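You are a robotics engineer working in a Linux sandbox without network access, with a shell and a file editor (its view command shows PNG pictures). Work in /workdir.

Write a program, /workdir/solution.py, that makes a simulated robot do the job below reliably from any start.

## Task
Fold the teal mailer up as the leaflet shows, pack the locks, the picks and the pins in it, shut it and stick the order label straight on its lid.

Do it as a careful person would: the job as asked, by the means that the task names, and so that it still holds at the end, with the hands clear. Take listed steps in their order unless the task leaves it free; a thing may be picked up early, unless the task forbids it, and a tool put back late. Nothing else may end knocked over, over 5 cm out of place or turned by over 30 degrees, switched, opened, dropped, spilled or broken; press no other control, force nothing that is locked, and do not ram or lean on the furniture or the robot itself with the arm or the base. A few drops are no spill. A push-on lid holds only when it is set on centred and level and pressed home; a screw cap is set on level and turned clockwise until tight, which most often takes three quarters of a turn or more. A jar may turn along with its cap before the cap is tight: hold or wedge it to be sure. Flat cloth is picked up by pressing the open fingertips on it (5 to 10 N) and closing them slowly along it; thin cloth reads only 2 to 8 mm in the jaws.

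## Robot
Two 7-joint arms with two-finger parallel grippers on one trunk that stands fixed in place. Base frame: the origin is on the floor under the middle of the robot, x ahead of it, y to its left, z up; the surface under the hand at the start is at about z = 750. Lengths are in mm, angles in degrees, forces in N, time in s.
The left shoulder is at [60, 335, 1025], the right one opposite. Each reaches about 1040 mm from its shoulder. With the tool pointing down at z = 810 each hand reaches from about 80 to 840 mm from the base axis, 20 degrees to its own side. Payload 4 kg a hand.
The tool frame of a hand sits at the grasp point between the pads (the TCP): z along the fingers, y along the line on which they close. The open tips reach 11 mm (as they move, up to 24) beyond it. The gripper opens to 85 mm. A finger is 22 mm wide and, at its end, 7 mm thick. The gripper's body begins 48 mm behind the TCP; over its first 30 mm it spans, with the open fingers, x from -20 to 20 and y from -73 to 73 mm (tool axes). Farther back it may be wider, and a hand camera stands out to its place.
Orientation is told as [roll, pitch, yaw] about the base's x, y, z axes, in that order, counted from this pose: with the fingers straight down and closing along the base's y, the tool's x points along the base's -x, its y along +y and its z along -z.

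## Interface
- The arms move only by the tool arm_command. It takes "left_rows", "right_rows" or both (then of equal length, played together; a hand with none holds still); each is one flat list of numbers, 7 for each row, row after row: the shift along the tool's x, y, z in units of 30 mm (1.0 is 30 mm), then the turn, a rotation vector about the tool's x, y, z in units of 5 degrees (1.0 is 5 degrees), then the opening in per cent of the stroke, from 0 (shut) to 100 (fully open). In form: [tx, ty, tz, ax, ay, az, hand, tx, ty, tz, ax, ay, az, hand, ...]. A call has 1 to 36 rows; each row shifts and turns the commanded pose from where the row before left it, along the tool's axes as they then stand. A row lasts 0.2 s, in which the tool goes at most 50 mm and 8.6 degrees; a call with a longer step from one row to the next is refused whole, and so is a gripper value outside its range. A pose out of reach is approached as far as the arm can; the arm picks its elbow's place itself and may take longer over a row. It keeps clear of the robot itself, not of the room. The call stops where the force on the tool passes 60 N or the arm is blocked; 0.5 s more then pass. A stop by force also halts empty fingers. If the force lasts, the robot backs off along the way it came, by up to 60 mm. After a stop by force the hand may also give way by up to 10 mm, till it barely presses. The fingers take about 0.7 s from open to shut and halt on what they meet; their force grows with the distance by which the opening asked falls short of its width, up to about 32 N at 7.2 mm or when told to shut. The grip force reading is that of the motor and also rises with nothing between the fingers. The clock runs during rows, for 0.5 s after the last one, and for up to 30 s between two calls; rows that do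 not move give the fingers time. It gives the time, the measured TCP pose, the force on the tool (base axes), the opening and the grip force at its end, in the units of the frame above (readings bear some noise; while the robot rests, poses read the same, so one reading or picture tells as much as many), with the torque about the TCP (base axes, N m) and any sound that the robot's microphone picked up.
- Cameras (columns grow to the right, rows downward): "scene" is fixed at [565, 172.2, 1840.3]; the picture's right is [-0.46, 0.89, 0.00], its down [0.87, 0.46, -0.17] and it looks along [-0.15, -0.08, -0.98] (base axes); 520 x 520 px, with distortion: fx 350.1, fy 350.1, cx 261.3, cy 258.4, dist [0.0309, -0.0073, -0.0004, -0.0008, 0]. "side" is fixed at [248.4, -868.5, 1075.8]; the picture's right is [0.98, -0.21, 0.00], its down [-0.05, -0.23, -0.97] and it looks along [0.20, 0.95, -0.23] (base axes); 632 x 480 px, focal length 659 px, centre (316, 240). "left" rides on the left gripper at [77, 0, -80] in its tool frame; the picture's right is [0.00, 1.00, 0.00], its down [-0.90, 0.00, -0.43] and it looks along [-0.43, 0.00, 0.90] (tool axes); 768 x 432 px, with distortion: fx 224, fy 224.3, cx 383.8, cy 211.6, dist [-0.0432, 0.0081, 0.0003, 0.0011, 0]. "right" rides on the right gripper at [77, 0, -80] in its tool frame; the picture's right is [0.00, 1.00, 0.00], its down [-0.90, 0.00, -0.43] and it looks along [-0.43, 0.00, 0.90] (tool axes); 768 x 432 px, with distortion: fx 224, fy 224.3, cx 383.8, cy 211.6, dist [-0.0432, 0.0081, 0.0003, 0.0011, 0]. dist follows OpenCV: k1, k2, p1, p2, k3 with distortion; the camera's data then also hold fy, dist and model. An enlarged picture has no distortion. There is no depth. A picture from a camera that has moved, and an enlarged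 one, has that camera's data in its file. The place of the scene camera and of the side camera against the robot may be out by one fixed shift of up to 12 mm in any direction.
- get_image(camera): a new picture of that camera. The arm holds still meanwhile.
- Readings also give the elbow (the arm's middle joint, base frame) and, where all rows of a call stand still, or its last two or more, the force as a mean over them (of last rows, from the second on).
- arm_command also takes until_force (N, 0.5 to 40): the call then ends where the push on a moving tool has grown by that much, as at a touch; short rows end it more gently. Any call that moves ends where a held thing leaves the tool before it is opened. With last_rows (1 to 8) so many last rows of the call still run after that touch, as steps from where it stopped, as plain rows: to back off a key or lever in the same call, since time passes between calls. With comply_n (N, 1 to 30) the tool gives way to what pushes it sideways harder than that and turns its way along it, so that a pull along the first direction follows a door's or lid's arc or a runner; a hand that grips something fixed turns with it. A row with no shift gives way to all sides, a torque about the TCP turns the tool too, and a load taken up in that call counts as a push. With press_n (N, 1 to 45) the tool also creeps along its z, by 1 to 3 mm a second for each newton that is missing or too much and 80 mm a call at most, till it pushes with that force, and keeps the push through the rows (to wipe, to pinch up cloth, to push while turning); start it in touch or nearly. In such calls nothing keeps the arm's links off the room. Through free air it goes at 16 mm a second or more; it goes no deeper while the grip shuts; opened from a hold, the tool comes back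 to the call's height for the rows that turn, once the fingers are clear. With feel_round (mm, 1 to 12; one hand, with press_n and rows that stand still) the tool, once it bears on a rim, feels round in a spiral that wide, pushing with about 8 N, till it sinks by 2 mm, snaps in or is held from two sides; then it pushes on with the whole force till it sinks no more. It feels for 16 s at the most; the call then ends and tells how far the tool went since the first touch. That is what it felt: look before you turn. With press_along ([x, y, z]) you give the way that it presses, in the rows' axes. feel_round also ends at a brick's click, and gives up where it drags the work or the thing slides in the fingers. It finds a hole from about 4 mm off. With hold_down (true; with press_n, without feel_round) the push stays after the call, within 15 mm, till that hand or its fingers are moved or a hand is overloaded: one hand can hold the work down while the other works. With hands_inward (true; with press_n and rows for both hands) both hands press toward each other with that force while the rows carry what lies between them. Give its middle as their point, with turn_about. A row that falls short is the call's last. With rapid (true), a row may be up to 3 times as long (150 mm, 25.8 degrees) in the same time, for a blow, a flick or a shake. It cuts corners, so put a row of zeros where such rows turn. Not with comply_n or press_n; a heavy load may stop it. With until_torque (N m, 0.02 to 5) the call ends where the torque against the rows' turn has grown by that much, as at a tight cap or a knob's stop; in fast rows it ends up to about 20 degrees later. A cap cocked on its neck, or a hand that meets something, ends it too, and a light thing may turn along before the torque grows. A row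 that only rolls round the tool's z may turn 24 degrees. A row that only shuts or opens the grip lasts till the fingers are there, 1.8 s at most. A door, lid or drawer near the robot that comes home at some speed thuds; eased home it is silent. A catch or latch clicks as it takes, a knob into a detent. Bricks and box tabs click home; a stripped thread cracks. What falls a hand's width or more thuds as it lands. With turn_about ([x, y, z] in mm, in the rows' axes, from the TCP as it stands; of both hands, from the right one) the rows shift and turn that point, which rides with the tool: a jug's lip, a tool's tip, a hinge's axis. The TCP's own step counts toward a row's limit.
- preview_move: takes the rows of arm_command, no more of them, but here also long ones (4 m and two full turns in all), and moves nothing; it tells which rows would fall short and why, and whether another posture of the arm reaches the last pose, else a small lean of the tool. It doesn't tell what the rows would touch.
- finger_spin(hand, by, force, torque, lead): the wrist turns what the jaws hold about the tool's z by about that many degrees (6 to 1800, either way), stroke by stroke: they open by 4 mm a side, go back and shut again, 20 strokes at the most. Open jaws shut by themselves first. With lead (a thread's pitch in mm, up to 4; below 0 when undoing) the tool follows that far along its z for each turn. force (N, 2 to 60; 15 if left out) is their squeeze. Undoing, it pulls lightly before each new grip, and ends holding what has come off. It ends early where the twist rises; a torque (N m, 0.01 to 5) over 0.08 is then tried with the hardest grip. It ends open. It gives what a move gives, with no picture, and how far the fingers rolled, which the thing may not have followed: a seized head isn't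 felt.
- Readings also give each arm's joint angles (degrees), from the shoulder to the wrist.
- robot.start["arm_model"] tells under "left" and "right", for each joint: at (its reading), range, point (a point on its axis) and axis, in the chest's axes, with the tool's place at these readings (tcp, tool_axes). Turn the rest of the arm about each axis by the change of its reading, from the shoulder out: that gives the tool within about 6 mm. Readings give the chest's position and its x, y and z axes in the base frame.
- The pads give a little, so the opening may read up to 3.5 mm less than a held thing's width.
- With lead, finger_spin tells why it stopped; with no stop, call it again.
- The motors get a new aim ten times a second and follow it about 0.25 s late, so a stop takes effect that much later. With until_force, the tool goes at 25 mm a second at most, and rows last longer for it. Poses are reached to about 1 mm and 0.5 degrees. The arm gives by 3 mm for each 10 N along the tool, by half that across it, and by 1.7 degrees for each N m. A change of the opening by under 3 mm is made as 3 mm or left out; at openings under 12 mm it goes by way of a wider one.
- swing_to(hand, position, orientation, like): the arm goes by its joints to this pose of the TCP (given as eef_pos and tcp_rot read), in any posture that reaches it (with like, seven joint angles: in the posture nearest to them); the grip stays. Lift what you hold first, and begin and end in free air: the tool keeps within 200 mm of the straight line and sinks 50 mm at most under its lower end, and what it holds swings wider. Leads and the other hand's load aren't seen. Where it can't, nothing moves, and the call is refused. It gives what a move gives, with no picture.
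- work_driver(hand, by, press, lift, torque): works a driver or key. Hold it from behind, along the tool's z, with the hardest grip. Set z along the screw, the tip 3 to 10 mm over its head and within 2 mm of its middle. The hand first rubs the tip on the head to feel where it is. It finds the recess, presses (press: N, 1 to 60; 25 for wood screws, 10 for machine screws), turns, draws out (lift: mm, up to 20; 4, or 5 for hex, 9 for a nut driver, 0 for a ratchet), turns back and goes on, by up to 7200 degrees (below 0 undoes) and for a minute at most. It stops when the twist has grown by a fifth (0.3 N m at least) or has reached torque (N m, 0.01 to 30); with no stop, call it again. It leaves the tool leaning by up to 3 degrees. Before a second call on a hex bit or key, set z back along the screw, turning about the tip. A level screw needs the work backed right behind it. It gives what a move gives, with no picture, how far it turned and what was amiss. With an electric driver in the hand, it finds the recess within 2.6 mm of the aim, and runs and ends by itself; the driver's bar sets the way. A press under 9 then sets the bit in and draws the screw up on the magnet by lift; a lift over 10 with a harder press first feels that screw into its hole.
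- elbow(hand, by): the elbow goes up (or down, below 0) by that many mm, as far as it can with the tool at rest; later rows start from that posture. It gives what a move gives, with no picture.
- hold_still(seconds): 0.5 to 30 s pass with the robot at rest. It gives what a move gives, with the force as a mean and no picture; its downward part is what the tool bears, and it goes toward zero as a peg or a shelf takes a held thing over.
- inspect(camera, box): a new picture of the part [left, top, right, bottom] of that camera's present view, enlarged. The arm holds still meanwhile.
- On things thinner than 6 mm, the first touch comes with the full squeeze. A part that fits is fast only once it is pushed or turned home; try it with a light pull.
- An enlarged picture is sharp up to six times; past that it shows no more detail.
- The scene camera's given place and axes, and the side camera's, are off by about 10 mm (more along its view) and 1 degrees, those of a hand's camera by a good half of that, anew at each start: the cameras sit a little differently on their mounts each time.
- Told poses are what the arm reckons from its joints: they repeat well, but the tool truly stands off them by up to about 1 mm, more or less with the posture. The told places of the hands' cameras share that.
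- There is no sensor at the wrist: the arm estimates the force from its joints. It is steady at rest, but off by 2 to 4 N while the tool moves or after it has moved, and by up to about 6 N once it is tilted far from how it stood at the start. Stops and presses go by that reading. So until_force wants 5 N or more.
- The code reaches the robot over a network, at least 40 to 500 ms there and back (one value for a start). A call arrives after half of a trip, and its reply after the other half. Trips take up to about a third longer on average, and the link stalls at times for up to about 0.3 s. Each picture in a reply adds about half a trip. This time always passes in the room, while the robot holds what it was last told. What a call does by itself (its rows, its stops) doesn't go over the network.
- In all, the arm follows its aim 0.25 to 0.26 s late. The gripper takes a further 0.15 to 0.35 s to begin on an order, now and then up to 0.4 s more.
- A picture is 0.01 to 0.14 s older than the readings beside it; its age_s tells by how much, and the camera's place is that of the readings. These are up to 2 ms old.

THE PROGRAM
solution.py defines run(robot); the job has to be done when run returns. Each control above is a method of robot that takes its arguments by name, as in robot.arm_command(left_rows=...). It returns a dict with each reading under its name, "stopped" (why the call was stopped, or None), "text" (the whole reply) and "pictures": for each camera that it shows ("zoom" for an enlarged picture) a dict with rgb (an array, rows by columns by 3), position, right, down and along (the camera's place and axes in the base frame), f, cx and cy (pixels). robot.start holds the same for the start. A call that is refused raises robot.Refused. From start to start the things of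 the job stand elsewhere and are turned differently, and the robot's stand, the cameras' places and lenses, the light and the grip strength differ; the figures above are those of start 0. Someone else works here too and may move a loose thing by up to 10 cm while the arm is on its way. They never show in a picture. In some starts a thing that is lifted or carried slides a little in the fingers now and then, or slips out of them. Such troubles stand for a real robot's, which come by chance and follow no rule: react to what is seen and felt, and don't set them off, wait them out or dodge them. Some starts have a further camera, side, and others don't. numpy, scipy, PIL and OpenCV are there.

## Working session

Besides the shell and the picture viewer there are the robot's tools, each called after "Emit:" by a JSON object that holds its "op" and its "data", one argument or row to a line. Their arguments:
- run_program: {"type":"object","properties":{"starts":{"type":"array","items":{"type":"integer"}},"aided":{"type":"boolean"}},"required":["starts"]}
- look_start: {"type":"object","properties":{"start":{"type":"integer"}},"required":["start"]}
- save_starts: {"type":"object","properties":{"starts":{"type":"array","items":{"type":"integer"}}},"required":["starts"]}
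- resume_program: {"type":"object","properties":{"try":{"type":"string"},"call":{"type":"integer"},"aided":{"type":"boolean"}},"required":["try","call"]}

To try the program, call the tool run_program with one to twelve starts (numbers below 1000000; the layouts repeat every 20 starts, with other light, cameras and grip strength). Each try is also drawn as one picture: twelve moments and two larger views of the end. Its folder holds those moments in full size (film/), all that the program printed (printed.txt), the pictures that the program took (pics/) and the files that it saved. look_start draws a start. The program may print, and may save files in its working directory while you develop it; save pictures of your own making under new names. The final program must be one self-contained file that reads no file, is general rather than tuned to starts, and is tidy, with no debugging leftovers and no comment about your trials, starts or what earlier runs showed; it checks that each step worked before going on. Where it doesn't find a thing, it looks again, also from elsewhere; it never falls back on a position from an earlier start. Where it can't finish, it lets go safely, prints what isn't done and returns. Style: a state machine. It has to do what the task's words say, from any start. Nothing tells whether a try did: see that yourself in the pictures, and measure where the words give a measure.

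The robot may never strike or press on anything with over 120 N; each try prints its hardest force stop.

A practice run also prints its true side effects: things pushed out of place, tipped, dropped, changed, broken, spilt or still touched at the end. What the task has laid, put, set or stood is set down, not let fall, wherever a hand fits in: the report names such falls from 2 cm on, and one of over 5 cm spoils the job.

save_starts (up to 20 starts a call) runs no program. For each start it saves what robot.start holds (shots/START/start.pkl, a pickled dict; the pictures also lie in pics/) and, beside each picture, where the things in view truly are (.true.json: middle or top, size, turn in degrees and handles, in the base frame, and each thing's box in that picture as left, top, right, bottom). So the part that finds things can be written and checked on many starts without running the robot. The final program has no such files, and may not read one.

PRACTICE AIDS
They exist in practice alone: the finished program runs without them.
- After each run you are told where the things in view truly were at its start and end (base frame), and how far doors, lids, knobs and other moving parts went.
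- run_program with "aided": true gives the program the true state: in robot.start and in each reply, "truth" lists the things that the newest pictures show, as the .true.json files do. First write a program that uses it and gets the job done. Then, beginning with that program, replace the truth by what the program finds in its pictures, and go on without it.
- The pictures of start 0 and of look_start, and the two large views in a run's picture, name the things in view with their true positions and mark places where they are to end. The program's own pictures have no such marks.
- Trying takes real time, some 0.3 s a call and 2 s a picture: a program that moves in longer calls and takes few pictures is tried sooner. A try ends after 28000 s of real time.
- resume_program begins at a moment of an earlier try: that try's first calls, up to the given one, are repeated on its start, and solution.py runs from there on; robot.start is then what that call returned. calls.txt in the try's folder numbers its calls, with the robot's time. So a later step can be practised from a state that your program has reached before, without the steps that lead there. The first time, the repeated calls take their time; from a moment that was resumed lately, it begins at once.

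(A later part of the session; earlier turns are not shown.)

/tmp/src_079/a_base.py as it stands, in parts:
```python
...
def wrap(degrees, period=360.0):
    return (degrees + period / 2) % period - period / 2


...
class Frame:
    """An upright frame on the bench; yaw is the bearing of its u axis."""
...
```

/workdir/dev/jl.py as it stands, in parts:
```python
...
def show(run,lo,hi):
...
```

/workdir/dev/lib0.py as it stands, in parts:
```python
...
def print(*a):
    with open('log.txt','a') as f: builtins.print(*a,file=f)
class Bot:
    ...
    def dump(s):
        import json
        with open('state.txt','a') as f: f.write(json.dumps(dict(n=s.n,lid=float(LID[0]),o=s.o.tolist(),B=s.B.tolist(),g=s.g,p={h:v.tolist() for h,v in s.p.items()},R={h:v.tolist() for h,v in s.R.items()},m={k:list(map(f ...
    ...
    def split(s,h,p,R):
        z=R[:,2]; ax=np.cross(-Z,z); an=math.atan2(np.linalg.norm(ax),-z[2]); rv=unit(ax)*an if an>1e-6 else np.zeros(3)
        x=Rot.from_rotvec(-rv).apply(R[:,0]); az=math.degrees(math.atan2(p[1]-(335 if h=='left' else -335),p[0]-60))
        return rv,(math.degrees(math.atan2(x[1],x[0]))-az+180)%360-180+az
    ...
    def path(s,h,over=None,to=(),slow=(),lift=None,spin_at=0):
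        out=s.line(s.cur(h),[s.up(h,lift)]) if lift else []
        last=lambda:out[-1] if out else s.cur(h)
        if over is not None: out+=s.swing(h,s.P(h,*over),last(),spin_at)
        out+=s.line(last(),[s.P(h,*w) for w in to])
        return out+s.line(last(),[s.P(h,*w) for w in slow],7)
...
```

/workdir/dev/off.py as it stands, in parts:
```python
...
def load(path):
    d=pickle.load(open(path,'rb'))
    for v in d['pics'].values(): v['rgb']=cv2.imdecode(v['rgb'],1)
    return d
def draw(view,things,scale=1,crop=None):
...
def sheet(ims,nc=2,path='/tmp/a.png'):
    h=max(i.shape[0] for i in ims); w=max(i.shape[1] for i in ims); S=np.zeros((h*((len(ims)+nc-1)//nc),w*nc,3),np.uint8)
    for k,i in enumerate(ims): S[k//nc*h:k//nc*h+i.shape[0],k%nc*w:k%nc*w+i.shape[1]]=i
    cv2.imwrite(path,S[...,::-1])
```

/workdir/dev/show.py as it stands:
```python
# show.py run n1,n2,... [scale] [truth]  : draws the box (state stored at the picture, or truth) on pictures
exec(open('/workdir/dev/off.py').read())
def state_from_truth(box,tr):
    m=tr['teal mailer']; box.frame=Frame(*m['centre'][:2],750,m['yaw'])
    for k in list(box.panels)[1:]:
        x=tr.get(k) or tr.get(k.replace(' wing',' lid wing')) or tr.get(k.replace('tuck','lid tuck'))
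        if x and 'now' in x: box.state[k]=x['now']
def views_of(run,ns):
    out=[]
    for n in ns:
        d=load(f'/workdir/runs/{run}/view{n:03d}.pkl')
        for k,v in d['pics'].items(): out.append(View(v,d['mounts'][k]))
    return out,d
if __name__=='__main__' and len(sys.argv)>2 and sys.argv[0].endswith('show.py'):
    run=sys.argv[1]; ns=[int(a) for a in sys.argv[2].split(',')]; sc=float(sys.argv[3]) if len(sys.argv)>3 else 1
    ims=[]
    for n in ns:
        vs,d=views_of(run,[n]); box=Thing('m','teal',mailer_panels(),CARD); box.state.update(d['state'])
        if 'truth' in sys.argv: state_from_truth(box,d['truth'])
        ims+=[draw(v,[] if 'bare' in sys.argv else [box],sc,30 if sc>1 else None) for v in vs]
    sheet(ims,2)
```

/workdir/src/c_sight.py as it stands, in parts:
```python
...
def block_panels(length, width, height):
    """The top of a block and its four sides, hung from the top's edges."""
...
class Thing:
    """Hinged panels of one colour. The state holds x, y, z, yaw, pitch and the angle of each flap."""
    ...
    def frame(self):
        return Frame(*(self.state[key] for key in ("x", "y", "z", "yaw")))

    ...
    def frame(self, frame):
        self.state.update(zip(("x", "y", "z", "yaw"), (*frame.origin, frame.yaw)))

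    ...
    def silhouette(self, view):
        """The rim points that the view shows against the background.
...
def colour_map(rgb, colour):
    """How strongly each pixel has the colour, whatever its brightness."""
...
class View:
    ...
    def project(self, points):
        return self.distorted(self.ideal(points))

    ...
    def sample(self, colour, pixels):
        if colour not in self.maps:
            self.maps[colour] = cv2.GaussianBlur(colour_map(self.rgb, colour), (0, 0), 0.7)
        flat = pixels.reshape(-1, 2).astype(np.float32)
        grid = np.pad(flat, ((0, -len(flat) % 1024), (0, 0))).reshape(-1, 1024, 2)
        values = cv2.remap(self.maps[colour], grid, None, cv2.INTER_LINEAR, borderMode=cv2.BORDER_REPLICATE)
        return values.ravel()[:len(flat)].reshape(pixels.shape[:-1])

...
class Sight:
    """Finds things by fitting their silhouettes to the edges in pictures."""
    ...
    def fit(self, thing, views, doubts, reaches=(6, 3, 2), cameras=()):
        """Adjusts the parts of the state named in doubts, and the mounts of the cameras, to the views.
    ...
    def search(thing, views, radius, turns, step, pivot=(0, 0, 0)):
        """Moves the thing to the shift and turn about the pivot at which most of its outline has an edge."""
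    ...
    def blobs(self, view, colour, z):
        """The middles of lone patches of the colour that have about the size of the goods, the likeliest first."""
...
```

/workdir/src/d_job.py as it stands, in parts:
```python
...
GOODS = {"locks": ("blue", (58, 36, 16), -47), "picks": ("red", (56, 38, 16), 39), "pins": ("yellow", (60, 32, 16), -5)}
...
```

View /tmp/a.png

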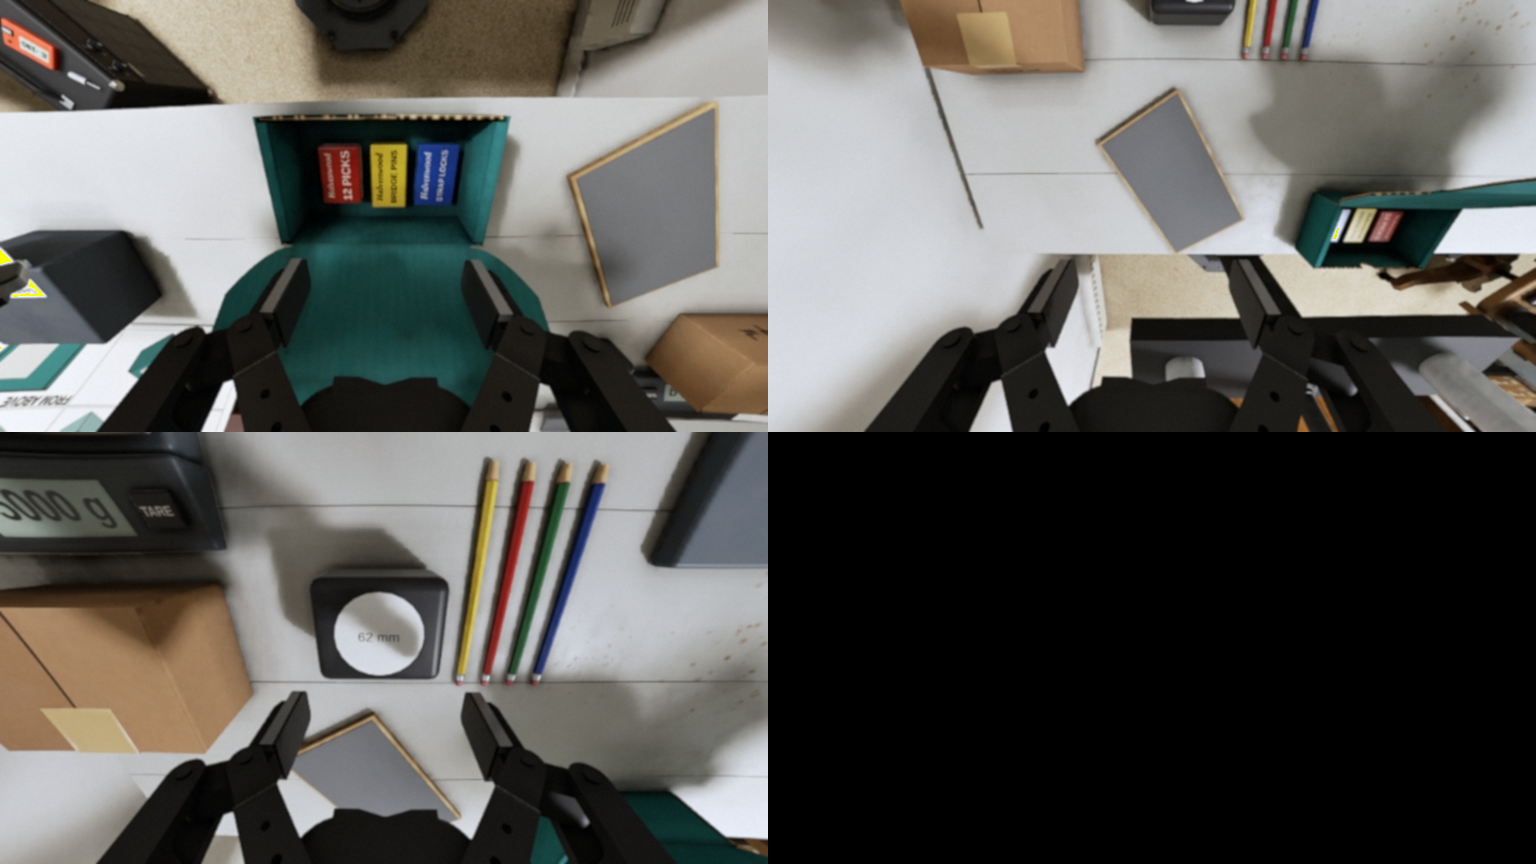

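```bash
cd /workdir; grep -h "SEEN \(locks\|picks\|pins\)" runs/08[034]_start*/log.txt | awk '{print $2, $3}' | sort | awk '{a[$1]=a[$1]" "$2} END{for(k in a) print k": "a[k]}'; echo; grep -h "SEEN label" runs/08[034]_start*/log.txt | awk '{print $3}' | sort | tr '\n' ' '
cat > /tmp/t1.py <<'E'
exec(open('/workdir/dev/show.py').read().split("if __name__")[0])
vs,d=views_of('084_start12',[282])
t=Thing('pins','yellow',block_panels(60,32,16),spacing=4,folded=-90.)
x=d['truth']['pins']; print(x)
t.frame=Frame(*x['centre'][:2],x['centre'][2]+8,x['yaw'])
s=Sight(None)
print(s.fit(t,vs,{"x": 4, "y": 4, "z": 1, "yaw": 8}, (5, 3, 2)), t.state)
im=draw(vs[0],[t],6,30)
m=colour_map(vs[0].rgb,'yellow')
print(m[150:215:4,365:415:3].round(2)*100)
sheet([im],1)
E
python3 /tmp/t1.py
```

```text
pins:  0.12 0.13 0.13 0.34 0.34 0.37 0.39 0.45 0.45 0.45 0.45 0.45 0.46 0.46 0.48 0.51 0.51 0.51 0.51 0.54 0.56 0.56 0.57 0.57 0.57 0.57 0.57 0.57 0.57 0.59 0.60 0.65 0.66 0.66 0.66 0.71 0.74 0.74 0.75 0.76 0.76 0.77 0.77 0.77 0.78 0.78 0.78 0.79 0.80 0.80 0.80 0.80 0.81 0.81 0.82 0.82 0.82 0.83 0.83 0.84 0.84 0.84 0.85 0.86 0.86 0.86 0.87 0.87 0.87 0.87 0.88 0.88 0.89 0.89 0.89 0.89 0.89 0.89 0.89 0.89 0.90 0.90 0.90 0.90 0.90 0.90 0.91 0.92 0.92 0.93 0.93 0.93 0.93 0.93 0.93 0.94 0.94 0.94 0.94 0.94 0.94 0.94 0.94 0.95 0.95 0.95 0.95 0.95 0.95 0.96 0.96 0.96 0.97 0.97 0.97 0.97 0.98 0.98 0.98 0.98 0.98 0.98 0.99 1.00 1.00 1.00 1.00
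locks:  0.15 0.15 0.19 0.30 0.30 0.35 0.36 0.36 0.38 0.45 0.47 0.56 0.67 0.73 0.77 0.77 0.77 0.78 0.78 0.80 0.81 0.81 0.81 0.82 0.82 0.83 0.83 0.83 0.83 0.83 0.83 0.84 0.84 0.84 0.85 0.85 0.85 0.85 0.86 0.86 0.86 0.87 0.87 0.87 0.87 0.87 0.88 0.88 0.88 0.88 0.88 0.89 0.89 0.89 0.89 0.89 0.89 0.90 0.90 0.90 0.90 0.90 0.90 0.91 0.91 0.91 0.91 0.91 0.91 0.91 0.91 0.92 0.92 0.92 0.92 0.92 0.92 0.93 0.93 0.93 0.94 0.94 0.94 0.95 0.95 0.95 0.95 0.95 0.95 0.95 0.95 0.95 0.96 0.96 0.96 0.96 0.96 0.96 0.96 0.97 0.97 0.97 0.97 0.97 0.97 0.97 0.97 0.97 0.98 0.98 0.98 0.98 0.98 0.98 0.98 0.98 0.98 0.99 0.99 0.99 0.99 0.99 0.99 0.99 0.99 1.00 1.00 1.00 1.00 1.00 1.00 1.00 1.00 1.00 1.00 1.00 1.00 1.00 1.00
picks:  0.65 0.69 0.72 0.72 0.74 0.75 0.76 0.76 0.77 0.78 0.79 0.80 0.80 0.80 0.80 0.80 0.80 0.80 0.80 0.80 0.80 0.80 0.80 0.80 0.80 0.81 0.81 0.81 0.81 0.81 0.81 0.82 0.82 0.82 0.82 0.83 0.83 0.83 0.83 0.84 0.84 0.84 0.85 0.86 0.86 0.87 0.87 0.87 0.87 0.87 0.88 0.88 0.88 0.89 0.89 0.89 0.89 0.89 0.89 0.90 0.90 0.90 0.90 0.90 0.91 0.91 0.91 0.91 0.92 0.92 0.92 0.92 0.92 0.93 0.93 0.93 0.94 0.94 0.94 0.94 0.94 0.95 0.95 0.95 0.95 0.95 0.95 0.96 0.96 0.96 0.96 0.97 0.98 0.99 0.99 0.99 0.99 1.00 1.00

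0.40 0.46 0.49 0.50 0.51 0.51 0.51 0.52 0.53 0.53 0.54 0.54 0.54 0.54 0.54 0.54 0.54 0.54 0.54 0.54 0.54 0.55 0.55 0.56 0.56 0.57 0.57 0.57 0.57 0.57 0.58 0.58 0.58 0.58 0.58 0.58 0.58 0.59 0.59 0.59 0.59 0.60 0.60 0.60 0.60 0.60 0.60 0.60 0.60 0.61 0.61 0.62 0.62 0.62 0.62 0.62 0.62 0.62 0.63 0.64 0.65 0.65 0.65 0.65 0.66 0.67 0.67 0.67 0.68 0.68 0.68 0.68 0.69 0.71 0.71 0.71 0.71 0.72 0.72 0.74 0.75 0.75 0.75 0.75 0.76 0.76 0.78 0.78 0.79 0.79 0.79 0.79 0.79 0.79 0.79 0.79 0.79 0.81 0.81 0.81 0.84 0.84 0.85 0.85 0.88 1.00 1.00 1.00 1.00 1.00 1.00 1.00 1.00 1.00 1.00 1.00 1.00 1.00 1.00 1.00 1.00 1.00 1.00 1.00 1.00 1.00 1.00 1.00 1.00 1.00 1.00 1.00 1.00 1.00 1.00 1.00 1.00 1.00 1.00 1.00 1.00 1.00 1.00 1.00 1.00 1.00 1.00 1.00 1.00 1.00 1.00 1.00 1.00 1.00 1.00 1.00 1.00 1.00 1.00 1.00 1.00 1.00 1.00 1.00 1.00 1.00 1.00 1.00 1.00 {'name': 'pins', 'centre': [478.0, 77.0, 761.0], 'size': [60.0, 32.0, 16.0], 'yaw': 179.0, 'tilt': 0, 'foot_top_z': [753.0, 769.0]}
0.4634146341463415 {'x': 478.5636592755418, 'y': 79.0779175651951, 'z': 769.5499438145777, 'yaw': 178.81242292258682, 'pitch': 0.0, 'end-1': -90.0, 'side-1': -90.0, 'end1': -90.0, 'side1': -90.0}
[[-28.  28.  41.  50.  50.  51.  50.  50.  51.  49.  54.  51.  51.  49.  43. -25. -49.]
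 [  1.  19.  43.  50.  53.  52.  50.  51.  48.  54.  49.  49.  51.  49.  43.  -2. -24.]
 [ -2.  18.  44.  49.  48.  52.  49.  52.  50.  47.  53.  51.  52.  47.  44.  -2. -26.]
 [ -2.  12.  44.  49.  47.  54.  49.  52.  50.  49.  52.  50.  52.  49.  47.  -4. -21.]
 [  3.  10.  44.  50.  49.  49.  50.  52.  50.  52.  47.  52.  52.  49.  47.  -1. -23.]
 [ -0.  15.  46.  51.  49.  56.  51.  53.  51.  49.  51.  51.  52.  48.  44.  -6. -40.]
 [ -2.   9.  46.  51.  48.  50.  49.  52.  52.  50.  50.  50.  52.  47.  42.  -4. -46.]
 [  3.  13.  44.  49.  48.  52.  49.  51.  50.  48.  50.  50.  52.  48.  37.  -9. -58.]
 [ -2.  12.  43.  47.  48.  53.  50.  52.  51.  51.  53.  50.  51.  47.  35.  -9. -61.]
 [  5.  13.  43.  48.  46.  50.  48.  50.  49.  50.  51.  50.  51.  45.  32. -13. -54.]
 [  7.   5.  42.  46.  45.  48.  47.  50.  47.  47.  46.  48.  49.  44.  20. -13. -58.]
 [  4.   3.  42.  44.  46.  44.  46.  49.  46.  45.  45.  47.  48.  44.  11.  -8. -59.]
 [ -1.  -9.  40.  44.  48.  47.  46.  47.  45.  45.  45.  46.  47.  43.  15. -15. -56.]
 [-52. -48.  34.  42.  44.  46.  46.  47.  45.  49.  48.  45.  45.  41.  13. -20. -60.]
 [-59. -57. -14.  33.  37.  37.  38.  37.  37.  38.  37.  38.  37.  32. -16. -43. -54.]
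 [-58. -57. -59. -54. -53. -56. -54. -51. -53. -50. -51. -51. -50. -51. -55. -56. -53.]
 [-53. -57. -55. -54. -51. -54. -54. -50. -50. -48. -50. -49. -50. -51. -50. -49. -47.]]
```

View /tmp/a.png

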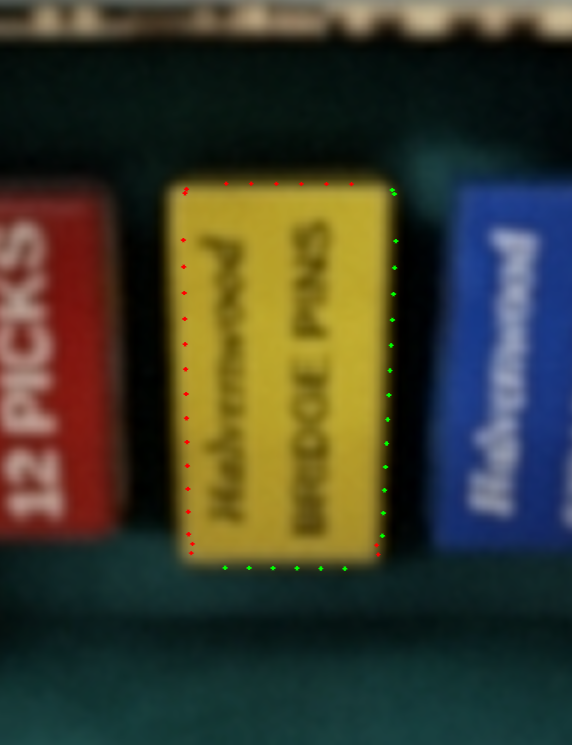

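```bash
cd /workdir; cat > /tmp/t2.py <<'E'
exec(open('/workdir/dev/show.py').read().split("if __name__")[0])
import os,multiprocessing as mp
def one(run):
    out=[]
    for f in sorted(glob.glob(f'/workdir/runs/{run}/view*.pkl')):
        n=int(f[-7:-4]); d=pickle.load(open(f,'rb'))
        if d['where'] not in('spot','take','pack'): continue
        vs,d=views_of(run,[n]); s=Sight(None); v=vs[0]
        for name,(col,size,_) in GOODS.items():
            t=Thing(name,col,block_panels(*size),spacing=4,folded=-90.)
            for place in s.blobs(v,col,771):
                t.frame=Frame(*place+4*W,0)
                s.search(t,vs,9,np.arange(-90,90,10),3)
                sh=s.fit(t,vs,{"x": 4, "y": 4, "z": 1, "yaw": 8}, (5, 3, 2))
                x=d['truth'].get(name)
                err=np.linalg.norm(np.subtract(x['centre'][:2],t.frame.origin[:2])) if x else 999
                k,p,nn=t.silhouette(v)
                if not len(k): continue
                px=v.project(t.place(t.state,k,p))
                inn=v.sample(col,px-2*nn); o=v.sample(col,px+4*nn)
                out.append((run,n,d['where'],name,err,wrap(x['yaw']-t.frame.yaw,180) if x else 0,sh,np.median(inn),np.median(o),np.mean((inn>.3)&(o<inn-.2)),np.mean(inn-o>.25),len(k)))
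    return out
runs=[os.path.basename(p) for p in glob.glob('/workdir/runs/08[034]_start*')]
with mp.Pool(8) as p: R=sum(p.map(one,runs),[])
pickle.dump(R,open('/tmp/R.pkl','wb'))
E
nproc; time python3 /tmp/t2.py; python3 - <<'E'
import pickle,numpy as np
np.set_printoptions(precision=2,suppress=True,linewidth=200)
R=pickle.load(open('/tmp/R.pkl','rb'))
for name in('locks','picks','pins'):
    T=np.array([r[6:] for r in R if r[3]==name and r[4]<8 and abs(r[5])<8]); F=np.array([r[6:] for r in R if r[3]==name and r[4]>40])
    print(name,len(T),len(F))
    print(np.percentile(T,[0,1,5,25,50],axis=0)); print(np.percentile(F,[100,99,95,75],axis=0))
E
```

```text
2
locks 257 192
[[ 0.44 -0.   -0.15  0.17  0.44 65.  ]
 [ 0.47  0.02 -0.1   0.34  0.46 65.  ]
 [ 0.51  0.21 -0.05  0.43  0.49 65.  ]
 [ 0.82  0.43  0.    0.82  0.84 66.  ]
 [ 0.89  0.51  0.03  0.94  0.97 67.  ]]
[[ 0.84  0.05  0.05  0.47  0.81 80.  ]
 [ 0.8   0.04  0.03  0.44  0.8  80.  ]
 [ 0.47  0.02  0.01  0.13  0.5  79.  ]
 [ 0.31  0.   -0.01  0.04  0.31 66.  ]]
picks 336 316
[[ 0.44  0.05 -0.27  0.    0.43 34.  ]
 [ 0.53  0.19 -0.23  0.24  0.49 68.  ]
 [ 0.73  0.28 -0.19  0.47  0.76 68.  ]
 [ 0.8   0.38 -0.11  0.74  0.84 68.  ]
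 [ 0.88  0.44 -0.05  0.85  0.97 70.  ]]
[[ 0.54  0.34  0.07  0.5   0.61 90.  ]
 [ 0.5   0.25  0.03  0.38  0.51 84.  ]
 [ 0.49  0.05  0.01  0.14  0.49 83.  ]
 [ 0.42 -0.   -0.    0.06  0.41 69.  ]]
pins 409 229
[[ 0.18  0.22 -0.23  0.17  0.28 28.  ]
 [ 0.44  0.26 -0.12  0.28  0.43 38.56]
 [ 0.68  0.31 -0.07  0.55  0.74 65.  ]
 [ 0.82  0.37 -0.05  0.87  0.95 65.  ]
 [ 0.91  0.4  -0.03  0.98  0.99 72.  ]]
[[ 0.76  0.34  0.06  0.69  0.81 85.  ]
 [ 0.65  0.33  0.06  0.55  0.57 83.16]
 [ 0.57  0.31  0.03  0.51  0.54 80.  ]
 [ 0.45  0.03  0.01  0.05  0.38 71.  ]]
real	2m10.083s
user	3m52.252s
sys	0m1.844s
```

```bash
cd /workdir; cat runs/084_start19/printed.txt | tail -8; sed -n '/== pack the picks/,$p' runs/084_start19/log.txt | head -5; grep -n "^#25[0-9]\|^#26[0-4]" runs/084_start19/log.txt | cut -c1-260; python3 - <<'E'
import pickle,glob,numpy as np,math
for s in range(20):
    import json
    f=glob.glob(f'/workdir/shots/{s}/pics/*scene.true.json') or glob.glob(f'/workdir/shots/{s}/*scene.true.json')
    if not f: print(s,'none'); continue
    t=json.load(open(f[0])); t=t if isinstance(t,list) else t.get('things',t)
    if s==0: print([x['name'] for x in t])
    D={x['name']:x for x in t}
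    L=np.array(D['order label']['centre'][:2])+(-12,322)
    def uv(c): return (round(-(c[1]-L[1])),round(c[0]-L[0]))
    print(s,[(n,uv(D[n]['centre']),round(D[n]['yaw'])) for n in D if n in('locks','picks','pins') or 'board' in n or 'tray' in n or 'mat' in n], [D[n]['size'] for n in D if 'board' in n or 'tray' in n])
E
```

```text
Setback in 'pack the locks': injected
Setback in 'pack the locks': injected
Setback in 'pack the locks': stopped in row 4 (left hand): the held thing left the tool; the commanded pose is now the measured one
Setback in 'pack the locks': the fingers find no room beside the locks
Not done: pack the locks, pack the picks, pack the pins, crease the tuck, crease the wings, shut the lid, fetch the label, lay the label, press the label down
246:#251 take l[-183 -30 78] | 
248:#253 take l[-185 -0 16] | 
249:#254 take l[-185 -0 13] op36.1/5N | 
250:#255 pack l[-160 -0 49] op36.1/5N swl=8 | locks(-160,-0,49;-90,t11)
251:#256 pack l[-51 2 88] | locks(-116,22,8;-72,t0) !stopped in row 4 (left hand): the held thing left the tool; the commanded pose is now the measured one
253:#258 put_down l[-185 -0 29] | 
254:#259 put_down l[-185 -0 15] | 
255:#260 put_down l[-185 0 88] | 
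256:#261 free_hands r[166 -40 151] | 
257:#262 observe l[-165 -40 150] r[165 -40 150] | 
['teal mailer', 'locks', 'teal mailer inside', 'picks', 'pins', 'order label', 'goods board', 'teal mailer right outer wall', 'parcel', 'teal mailer right front ear', 'teal mailer right wall top', 'teal mailer front wall', 'teal mailer right back ear', 'teal mailer back wall', 'teal mailer right inner wall', 'label cassette']
0 [('locks', (-387, 86), -99), ('picks', (-415, -51), -97), ('pins', (-401, 17), -106), ('goods board', (-401, 17), -102)] [[130.0, 220.0, 9.0]]
1 [('locks', (-315, -29), 176), ('picks', (-454, -12), 178), ('pins', (-384, -20), 169), ('goods board', (-384, -20), 173)] [[130.0, 220.0, 9.0]]
2 [('locks', (-446, 22), -7), ('picks', (-309, -4), -5), ('pins', (-377, 9), -14), ('goods board', (-377, 9), -10)] [[130.0, 220.0, 9.0]]
3 [('locks', (-310, -55), 92), ('picks', (-308, 85), 94), ('pins', (-309, 15), 85)] []
4 [('locks', (-434, 77), -12), ('picks', (-299, 41), -10), ('pins', (-367, 59), -19), ('goods board', (-367, 59), -15)] [[130.0, 220.0, 9.0]]
5 [('locks', (-423, 7), 86), ('picks', (-407, 146), 88), ('pins', (-415, 76), 79), ('goods board', (-415, 76), 83)] [[130.0, 220.0, 9.0]]
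6 [('locks', (-441, 47), 18), ('picks', (-305, 82), 20), ('pins', (-373, 65), 11)] []
7 [('locks', (-356, -17), 158), ('picks', (-483, 44), 160), ('pins', (-419, 13), 151), ('goods board', (-419, 13), 155)] [[130.0, 220.0, 9.0]]
8 [('locks', (-367, 93), -106), ('picks', (-412, -40), -104), ('pins', (-390, 26), -113)] []
9 [('locks', (-435, 8), 7), ('picks', (-295, 17), 9), ('pins', (-365, 13), 0), ('goods board', (-365, 13), 4)] [[130.0, 220.0, 9.0]]
10 [('locks', (-465, 6), 11), ('picks', (-326, 25), 13), ('pins', (-395, 15), 4), ('goods board', (-395, 15), 8)] [[130.0, 220.0, 9.0]]
11 [('locks', (-351, 96), -131), ('picks', (-448, -4), -129), ('pins', (-400, 46), -138), ('goods board', (-400, 46), -134)] [[130.0, 220.0, 9.0]]
12 [('locks', (-393, 71), -55), ('picks', (-318, -47), -53), ('pins', (-356, 12), -62), ('goods board', (-356, 12), -58)] [[130.0, 220.0, 9.0]]
13 [('locks', (-344, 27), 171), ('picks', (-481, 57), 173), ('pins', (-412, 42), 164)] []
14 [('locks', (-330, 94), -95), ('picks', (-350, -45), -93), ('pins', (-340, 24), -102), ('goods board', (-340, 24), -98)] [[130.0, 220.0, 9.0]]
15 [('locks', (-474, -27), 42), ('picks', (-366, 61), 44), ('pins', (-420, 17), 35), ('goods board', (-420, 17), 39)] [[130.0, 220.0, 9.0]]
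16 [('locks', (-301, -40), 108), ('picks', (-339, 95), 110), ('pins', (-320, 27), 101), ('goods board', (-320, 27), 105)] [[130.0, 220.0, 9.0]]
17 [('locks', (-324, 19), 176), ('picks', (-463, 36), 178), ('pins', (-393, 28), 169), ('goods board', (-393, 28), 173)] [[130.0, 220.0, 9.0]]
18 [('locks', (-357, 95), -88), ('picks', (-360, -45), -86), ('pins', (-359, 25), -95), ('goods board', (-359, 25), -91)] [[130.0, 220.0, 9.0]]
19 [('locks', (-293, -5), 178), ('picks', (-433, 7), 180), ('pins', (-363, 1), 171), ('goods board', (-363, 1), 175)] [[130.0, 220.0, 9.0]]
```

```bash
cd /workdir; python3 - <<'E'
import glob,re,collections,numpy as np
D=collections.defaultdict(list); ops=[]
for f in glob.glob('runs/0[78]*_start*/log.txt'):
    ctx=''
    for l in open(f):
        m=re.match(r'#\d+ (\w+)',l)
        if m: ctx=m[1]
        m=re.match(r'  SEEN (locks|picks|pins) ([\d.]+) \S+ \[([^\]]*)\]',l)
        if m:
            e=np.array(m[3].split(),float); D[ctx,'true' if np.hypot(*e[:2])<10 else 'false'].append((float(m[2]),f.split('/')[1]))
        m=re.match(r'#\d+ (take|pack) l\[.*\] op([\d.]+)/(\d+)N',l)
        if m: ops.append((float(m[2]),int(m[3])))
for k,v in D.items():
    v.sort(); print(k,len(v),v[:5] if k[1]=='true' else v[-3:])
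print(collections.Counter(round(o[0],1) for o in ops).most_common(40)); print(collections.Counter(o[1] for o in ops))
E
grep -n "^25[5-9]\|^ *25[5-9]" runs/084_start19/calls.txt | cut -c1-200; grep -h "(left hand): the held thing" runs/0[5-8]*/log.txt | grep "pack\|take" | cut -c1-200;  grep -H "take.*locks(" runs/0[5-8]*/log.txt | cut -c1-140 | head -30
```

```text
('spot', 'true') 155 [(0.44, '071_start18'), (0.65, '083_start0'), (0.66, '071_start2'), (0.7, '070_start9'), (0.7, '070_start9')]
('take', 'true') 153 [(0.52, '079_start106'), (0.55, '079_start106'), (0.56, '079_start106'), (0.56, '084_start6'), (0.59, '084_start6')]
('pack', 'true') 132 [(0.54, '084_start12'), (0.61, '079_start108'), (0.66, '080_start105'), (0.66, '080_start110'), (0.68, '079_start101')]
('spot', 'false') 30 [(0.57, '084_start12'), (0.57, '084_start12'), (0.57, '084_start12')]
('take', 'false') 8 [(0.36, '083_start2'), (0.37, '084_start12'), (0.39, '084_start12')]
('pack', 'false') 1 [(0.36, '084_start11')]
[(38.0, 103), (35.6, 61), (38.1, 55), (31.7, 53), (31.6, 52), (31.5, 44), (36.0, 38), (35.9, 29), (35.5, 23), (37.9, 16), (41.6, 11), (36.1, 10), (35.7, 9), (31.9, 8), (32.0, 8), (31.4, 4), (37.8, 4), (57.6, 3), (57.5, 2), (41.7, 2), (38.3, 2), (56.6, 1), (58.0, 1)]
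Counter({7: 98, 6: 87, 5: 67, 17: 49, 8: 49, 18: 45, 4: 24, 19: 21, 11: 18, 16: 16, 20: 16, 0: 14, 10: 14, 12: 10, 9: 7, 3: 3, 15: 1})
255:255 563.2 s arm_command
256:256 564.7 s arm_command
257:257 566.3 s hold_still
258:258 570.2 s arm_command
259:259 571.2 s arm_command
#237 pack l[-160 0 49] swl=14 | pins(-183,4,8;-76,t0) !stopped in row 13 (left hand): the held thing left the tool; the commanded pose is now the measured one
#237 pack l[-273 19 51] | pins(-294,22,17;-13,t0) !stopped in row 4 (left hand): the held thing left the tool; the commanded pose is now the measured one
#256 pack l[-51 2 88] | locks(-116,22,8;-72,t0) !stopped in row 4 (left hand): the held thing left the tool; the commanded pose is now the measured one
runs/070_start15/log.txt:#271 take_lid l[-67 54 110] op2.9 | back=90 box(1,3,1;0) lid=-0 locks(-49,7,11;-90,t0) pins(-6,14,11;-91,t0)
runs/070_start4/log.txt:#252 take_lid l[-65 54 107] op2.8 | back=91 box(1,3,2;0) lid=-0 locks(-45,7,11;-89,t0) picks(46,7,11;-89,t0) pins(-1
runs/070_start9/log.txt:#212 take l[-382 -43 14] op36.1/6N | locks(-382,-45,17;98,t0)
runs/071_start2/log.txt:#214 take l[-393 -51 24] F(3 -2 12) op55.7/4N | locks(-374,-75,17;82,t0)
runs/071_start2/log.txt:#232 take l[-378 -74 18] F(3 2 5) op35.7/12N | locks(-378,-75,17;82,t0) pins(-330,-59,24;78,t32)
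runs/079_start100/log.txt:#276 take_lid l[-59 53 104] F(1 1 7) op2.8 | box(0,2,2;0) lid=-1 locks(-50,4,11;-90,t0) pins(-6,5,11;-90,t0)
runs/079_start100/log.txt:#310 take_lid l[-60 53 104] F(-1 1 5) op2.8 | box(0,2,2;0) lid=-0 locks(-50,3,11;-90,t0) picks(40,2,11;-90,t0) pin
runs/079_start101/log.txt:#271 take_lid l[-59 53 108] op2.8 | box(2,3,2;0) lid=-1 locks(-50,6,11;91,t0) picks(41,7,11;91,t0) pins(-5,8,11;92
runs/079_start101/log.txt:#288 take_lid l[-59 53 108] op2.8 swl=23 | box(2,3,2;0) lid=-1 locks(-50,5,11;91,t0) pins(-5,7,11;91,t0)
runs/079_start101/log.txt:#305 take_lid l[-59 53 108] op2.8 | box(1,3,2;0) lid=-1 locks(-50,4,11;91,t0) picks(40,5,11;91,t0) pins(-5,6,11;92
runs/079_start106/log.txt:#300 take_lid l[-60 53 107] op3.0 | box(2,1,2;0) lid=-1 locks(-48,3,11;-89,t0) picks(41,4,11;-89,t0) pins(-4,5,11;
runs/079_start106/log.txt:#317 take_lid l[-59 53 107] op2.7 | box(2,2,2;0) lid=-1 locks(-49,3,11;-88,t0) picks(42,3,11;-88,t0) pins(-4,5,11;
runs/079_start106/log.txt:#334 take_lid l[-60 52 107] F(0 -2 5) op3.0 | box(2,1,2;0) lid=-1 locks(-49,1,11;-89,t0) picks(41,1,12;-89,t0) pin
runs/079_start108/log.txt:#267 take_lid l[-59 52 105] op3.3 | box(-2,-1,1;0) lid=-0 locks(-51,5,11;-91,t0) pins(-7,4,11;-92,t0)
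runs/079_start108/log.txt:#284 take_lid l[-59 53 104] op3.0 | back=90 box(-2,2,1;0) lid=-0 locks(-52,7,11;-90,t0) picks(38,6,11;-89,t0) pins
runs/079_start108/log.txt:#302 take_lid l[-60 53 105] op3.0 | box(-1,2,1;-1) lid=-0 locks(-52,6,11;-91,t0) picks(39,5,11;-90,t0) pins(-7,6,1
runs/079_start18/log.txt:#300 take_lid l[-60 53 107] op2.9 swl=26 | box(2,2,2;0) lid=-1 locks(-50,2,11;-88,t0) picks(41,2,11;-89,t0) pins(-5
runs/079_start18/log.txt:#317 take_lid l[-60 53 107] op2.9 | box(2,2,2;0) lid=-1 locks(-51,2,11;-88,t0) picks(41,1,11;-89,t0) pins(-6,4,11;-
runs/080_start105/log.txt:#211 take l[-373 50 23] F(1 1 7) op54.8/2N | locks(-392,71,17;177,t0)
runs/080_start110/log.txt:#254 take_lid l[-59 53 103] op2.9 | box(0,2,2;0) lid=-1 locks(-48,8,11;-91,t0)
runs/080_start113/log.txt:#267 take_lid l[-59 52 104] op2.7 | back=90 box(0,1,2;0) lid=-0 locks(-50,6,11;90,t0)
runs/080_start116/log.txt:#271 take_lid l[-59 53 104] op2.9 | box(0,2,2;0) lid=-0 locks(-50,8,11;86,t0) picks(42,7,11;90,t0) pins(-3,8,11;90
runs/080_start119/log.txt:#270 take_lid l[-58 53 105] op2.8 swl=26 | back=90 box(0,1,2;-1) lid=-0 locks(-51,7,11;89,t0) pins(-5,8,11;89,t0)
runs/083_start1/log.txt:#214 take l[-264 -53 24] F(-3 -1 11) op56.1/3N | locks(-276,-30,17;-95,t0)
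runs/083_start10/log.txt:#256 take_lid l[-59 53 103] op2.6 | back=90 box(1,2,2;0) lid=-1 locks(-49,5,11;-90,t0) picks(41,4,11;-89,t0) pins(-
runs/083_start111/log.txt:#300 take_lid l[-59 54 104] op2.8 | box(1,3,1;1) lid=-0 locks(-48,7,11;-89,t0) picks(42,6,11;91,t0) pins(-4,8,11;9
runs/083_start111/log.txt:#317 take_lid l[-59 54 105] op2.8 | box(2,4,2;0) lid=-1 locks(-48,7,11;-89,t0) picks(42,6,11;91,t0) pins(-3,7,11;9
runs/083_start115/log.txt:#303 take_lid l[-59 53 105] op2.9 | box(-1,2,2;0) lid=-0 locks(-50,6,11;-90,t0) pins(-6,9,11;-90,t0)
runs/083_start17/log.txt:#295 take_lid l[-60 53 104] op2.7 swl=25 | box(1,3,2;1) lid=-0 locks(-50,7,11;91,t0) picks(39,9,11;90,t0) pins(-6,7
runs/083_start18/log.txt:#272 take_lid l[-59 53 105] op3.2 swl=27 | box(2,2,2;0) lid=-1 locks(-49,5,11;-89,t0) pins(-5,5,11;-90,t0)
```

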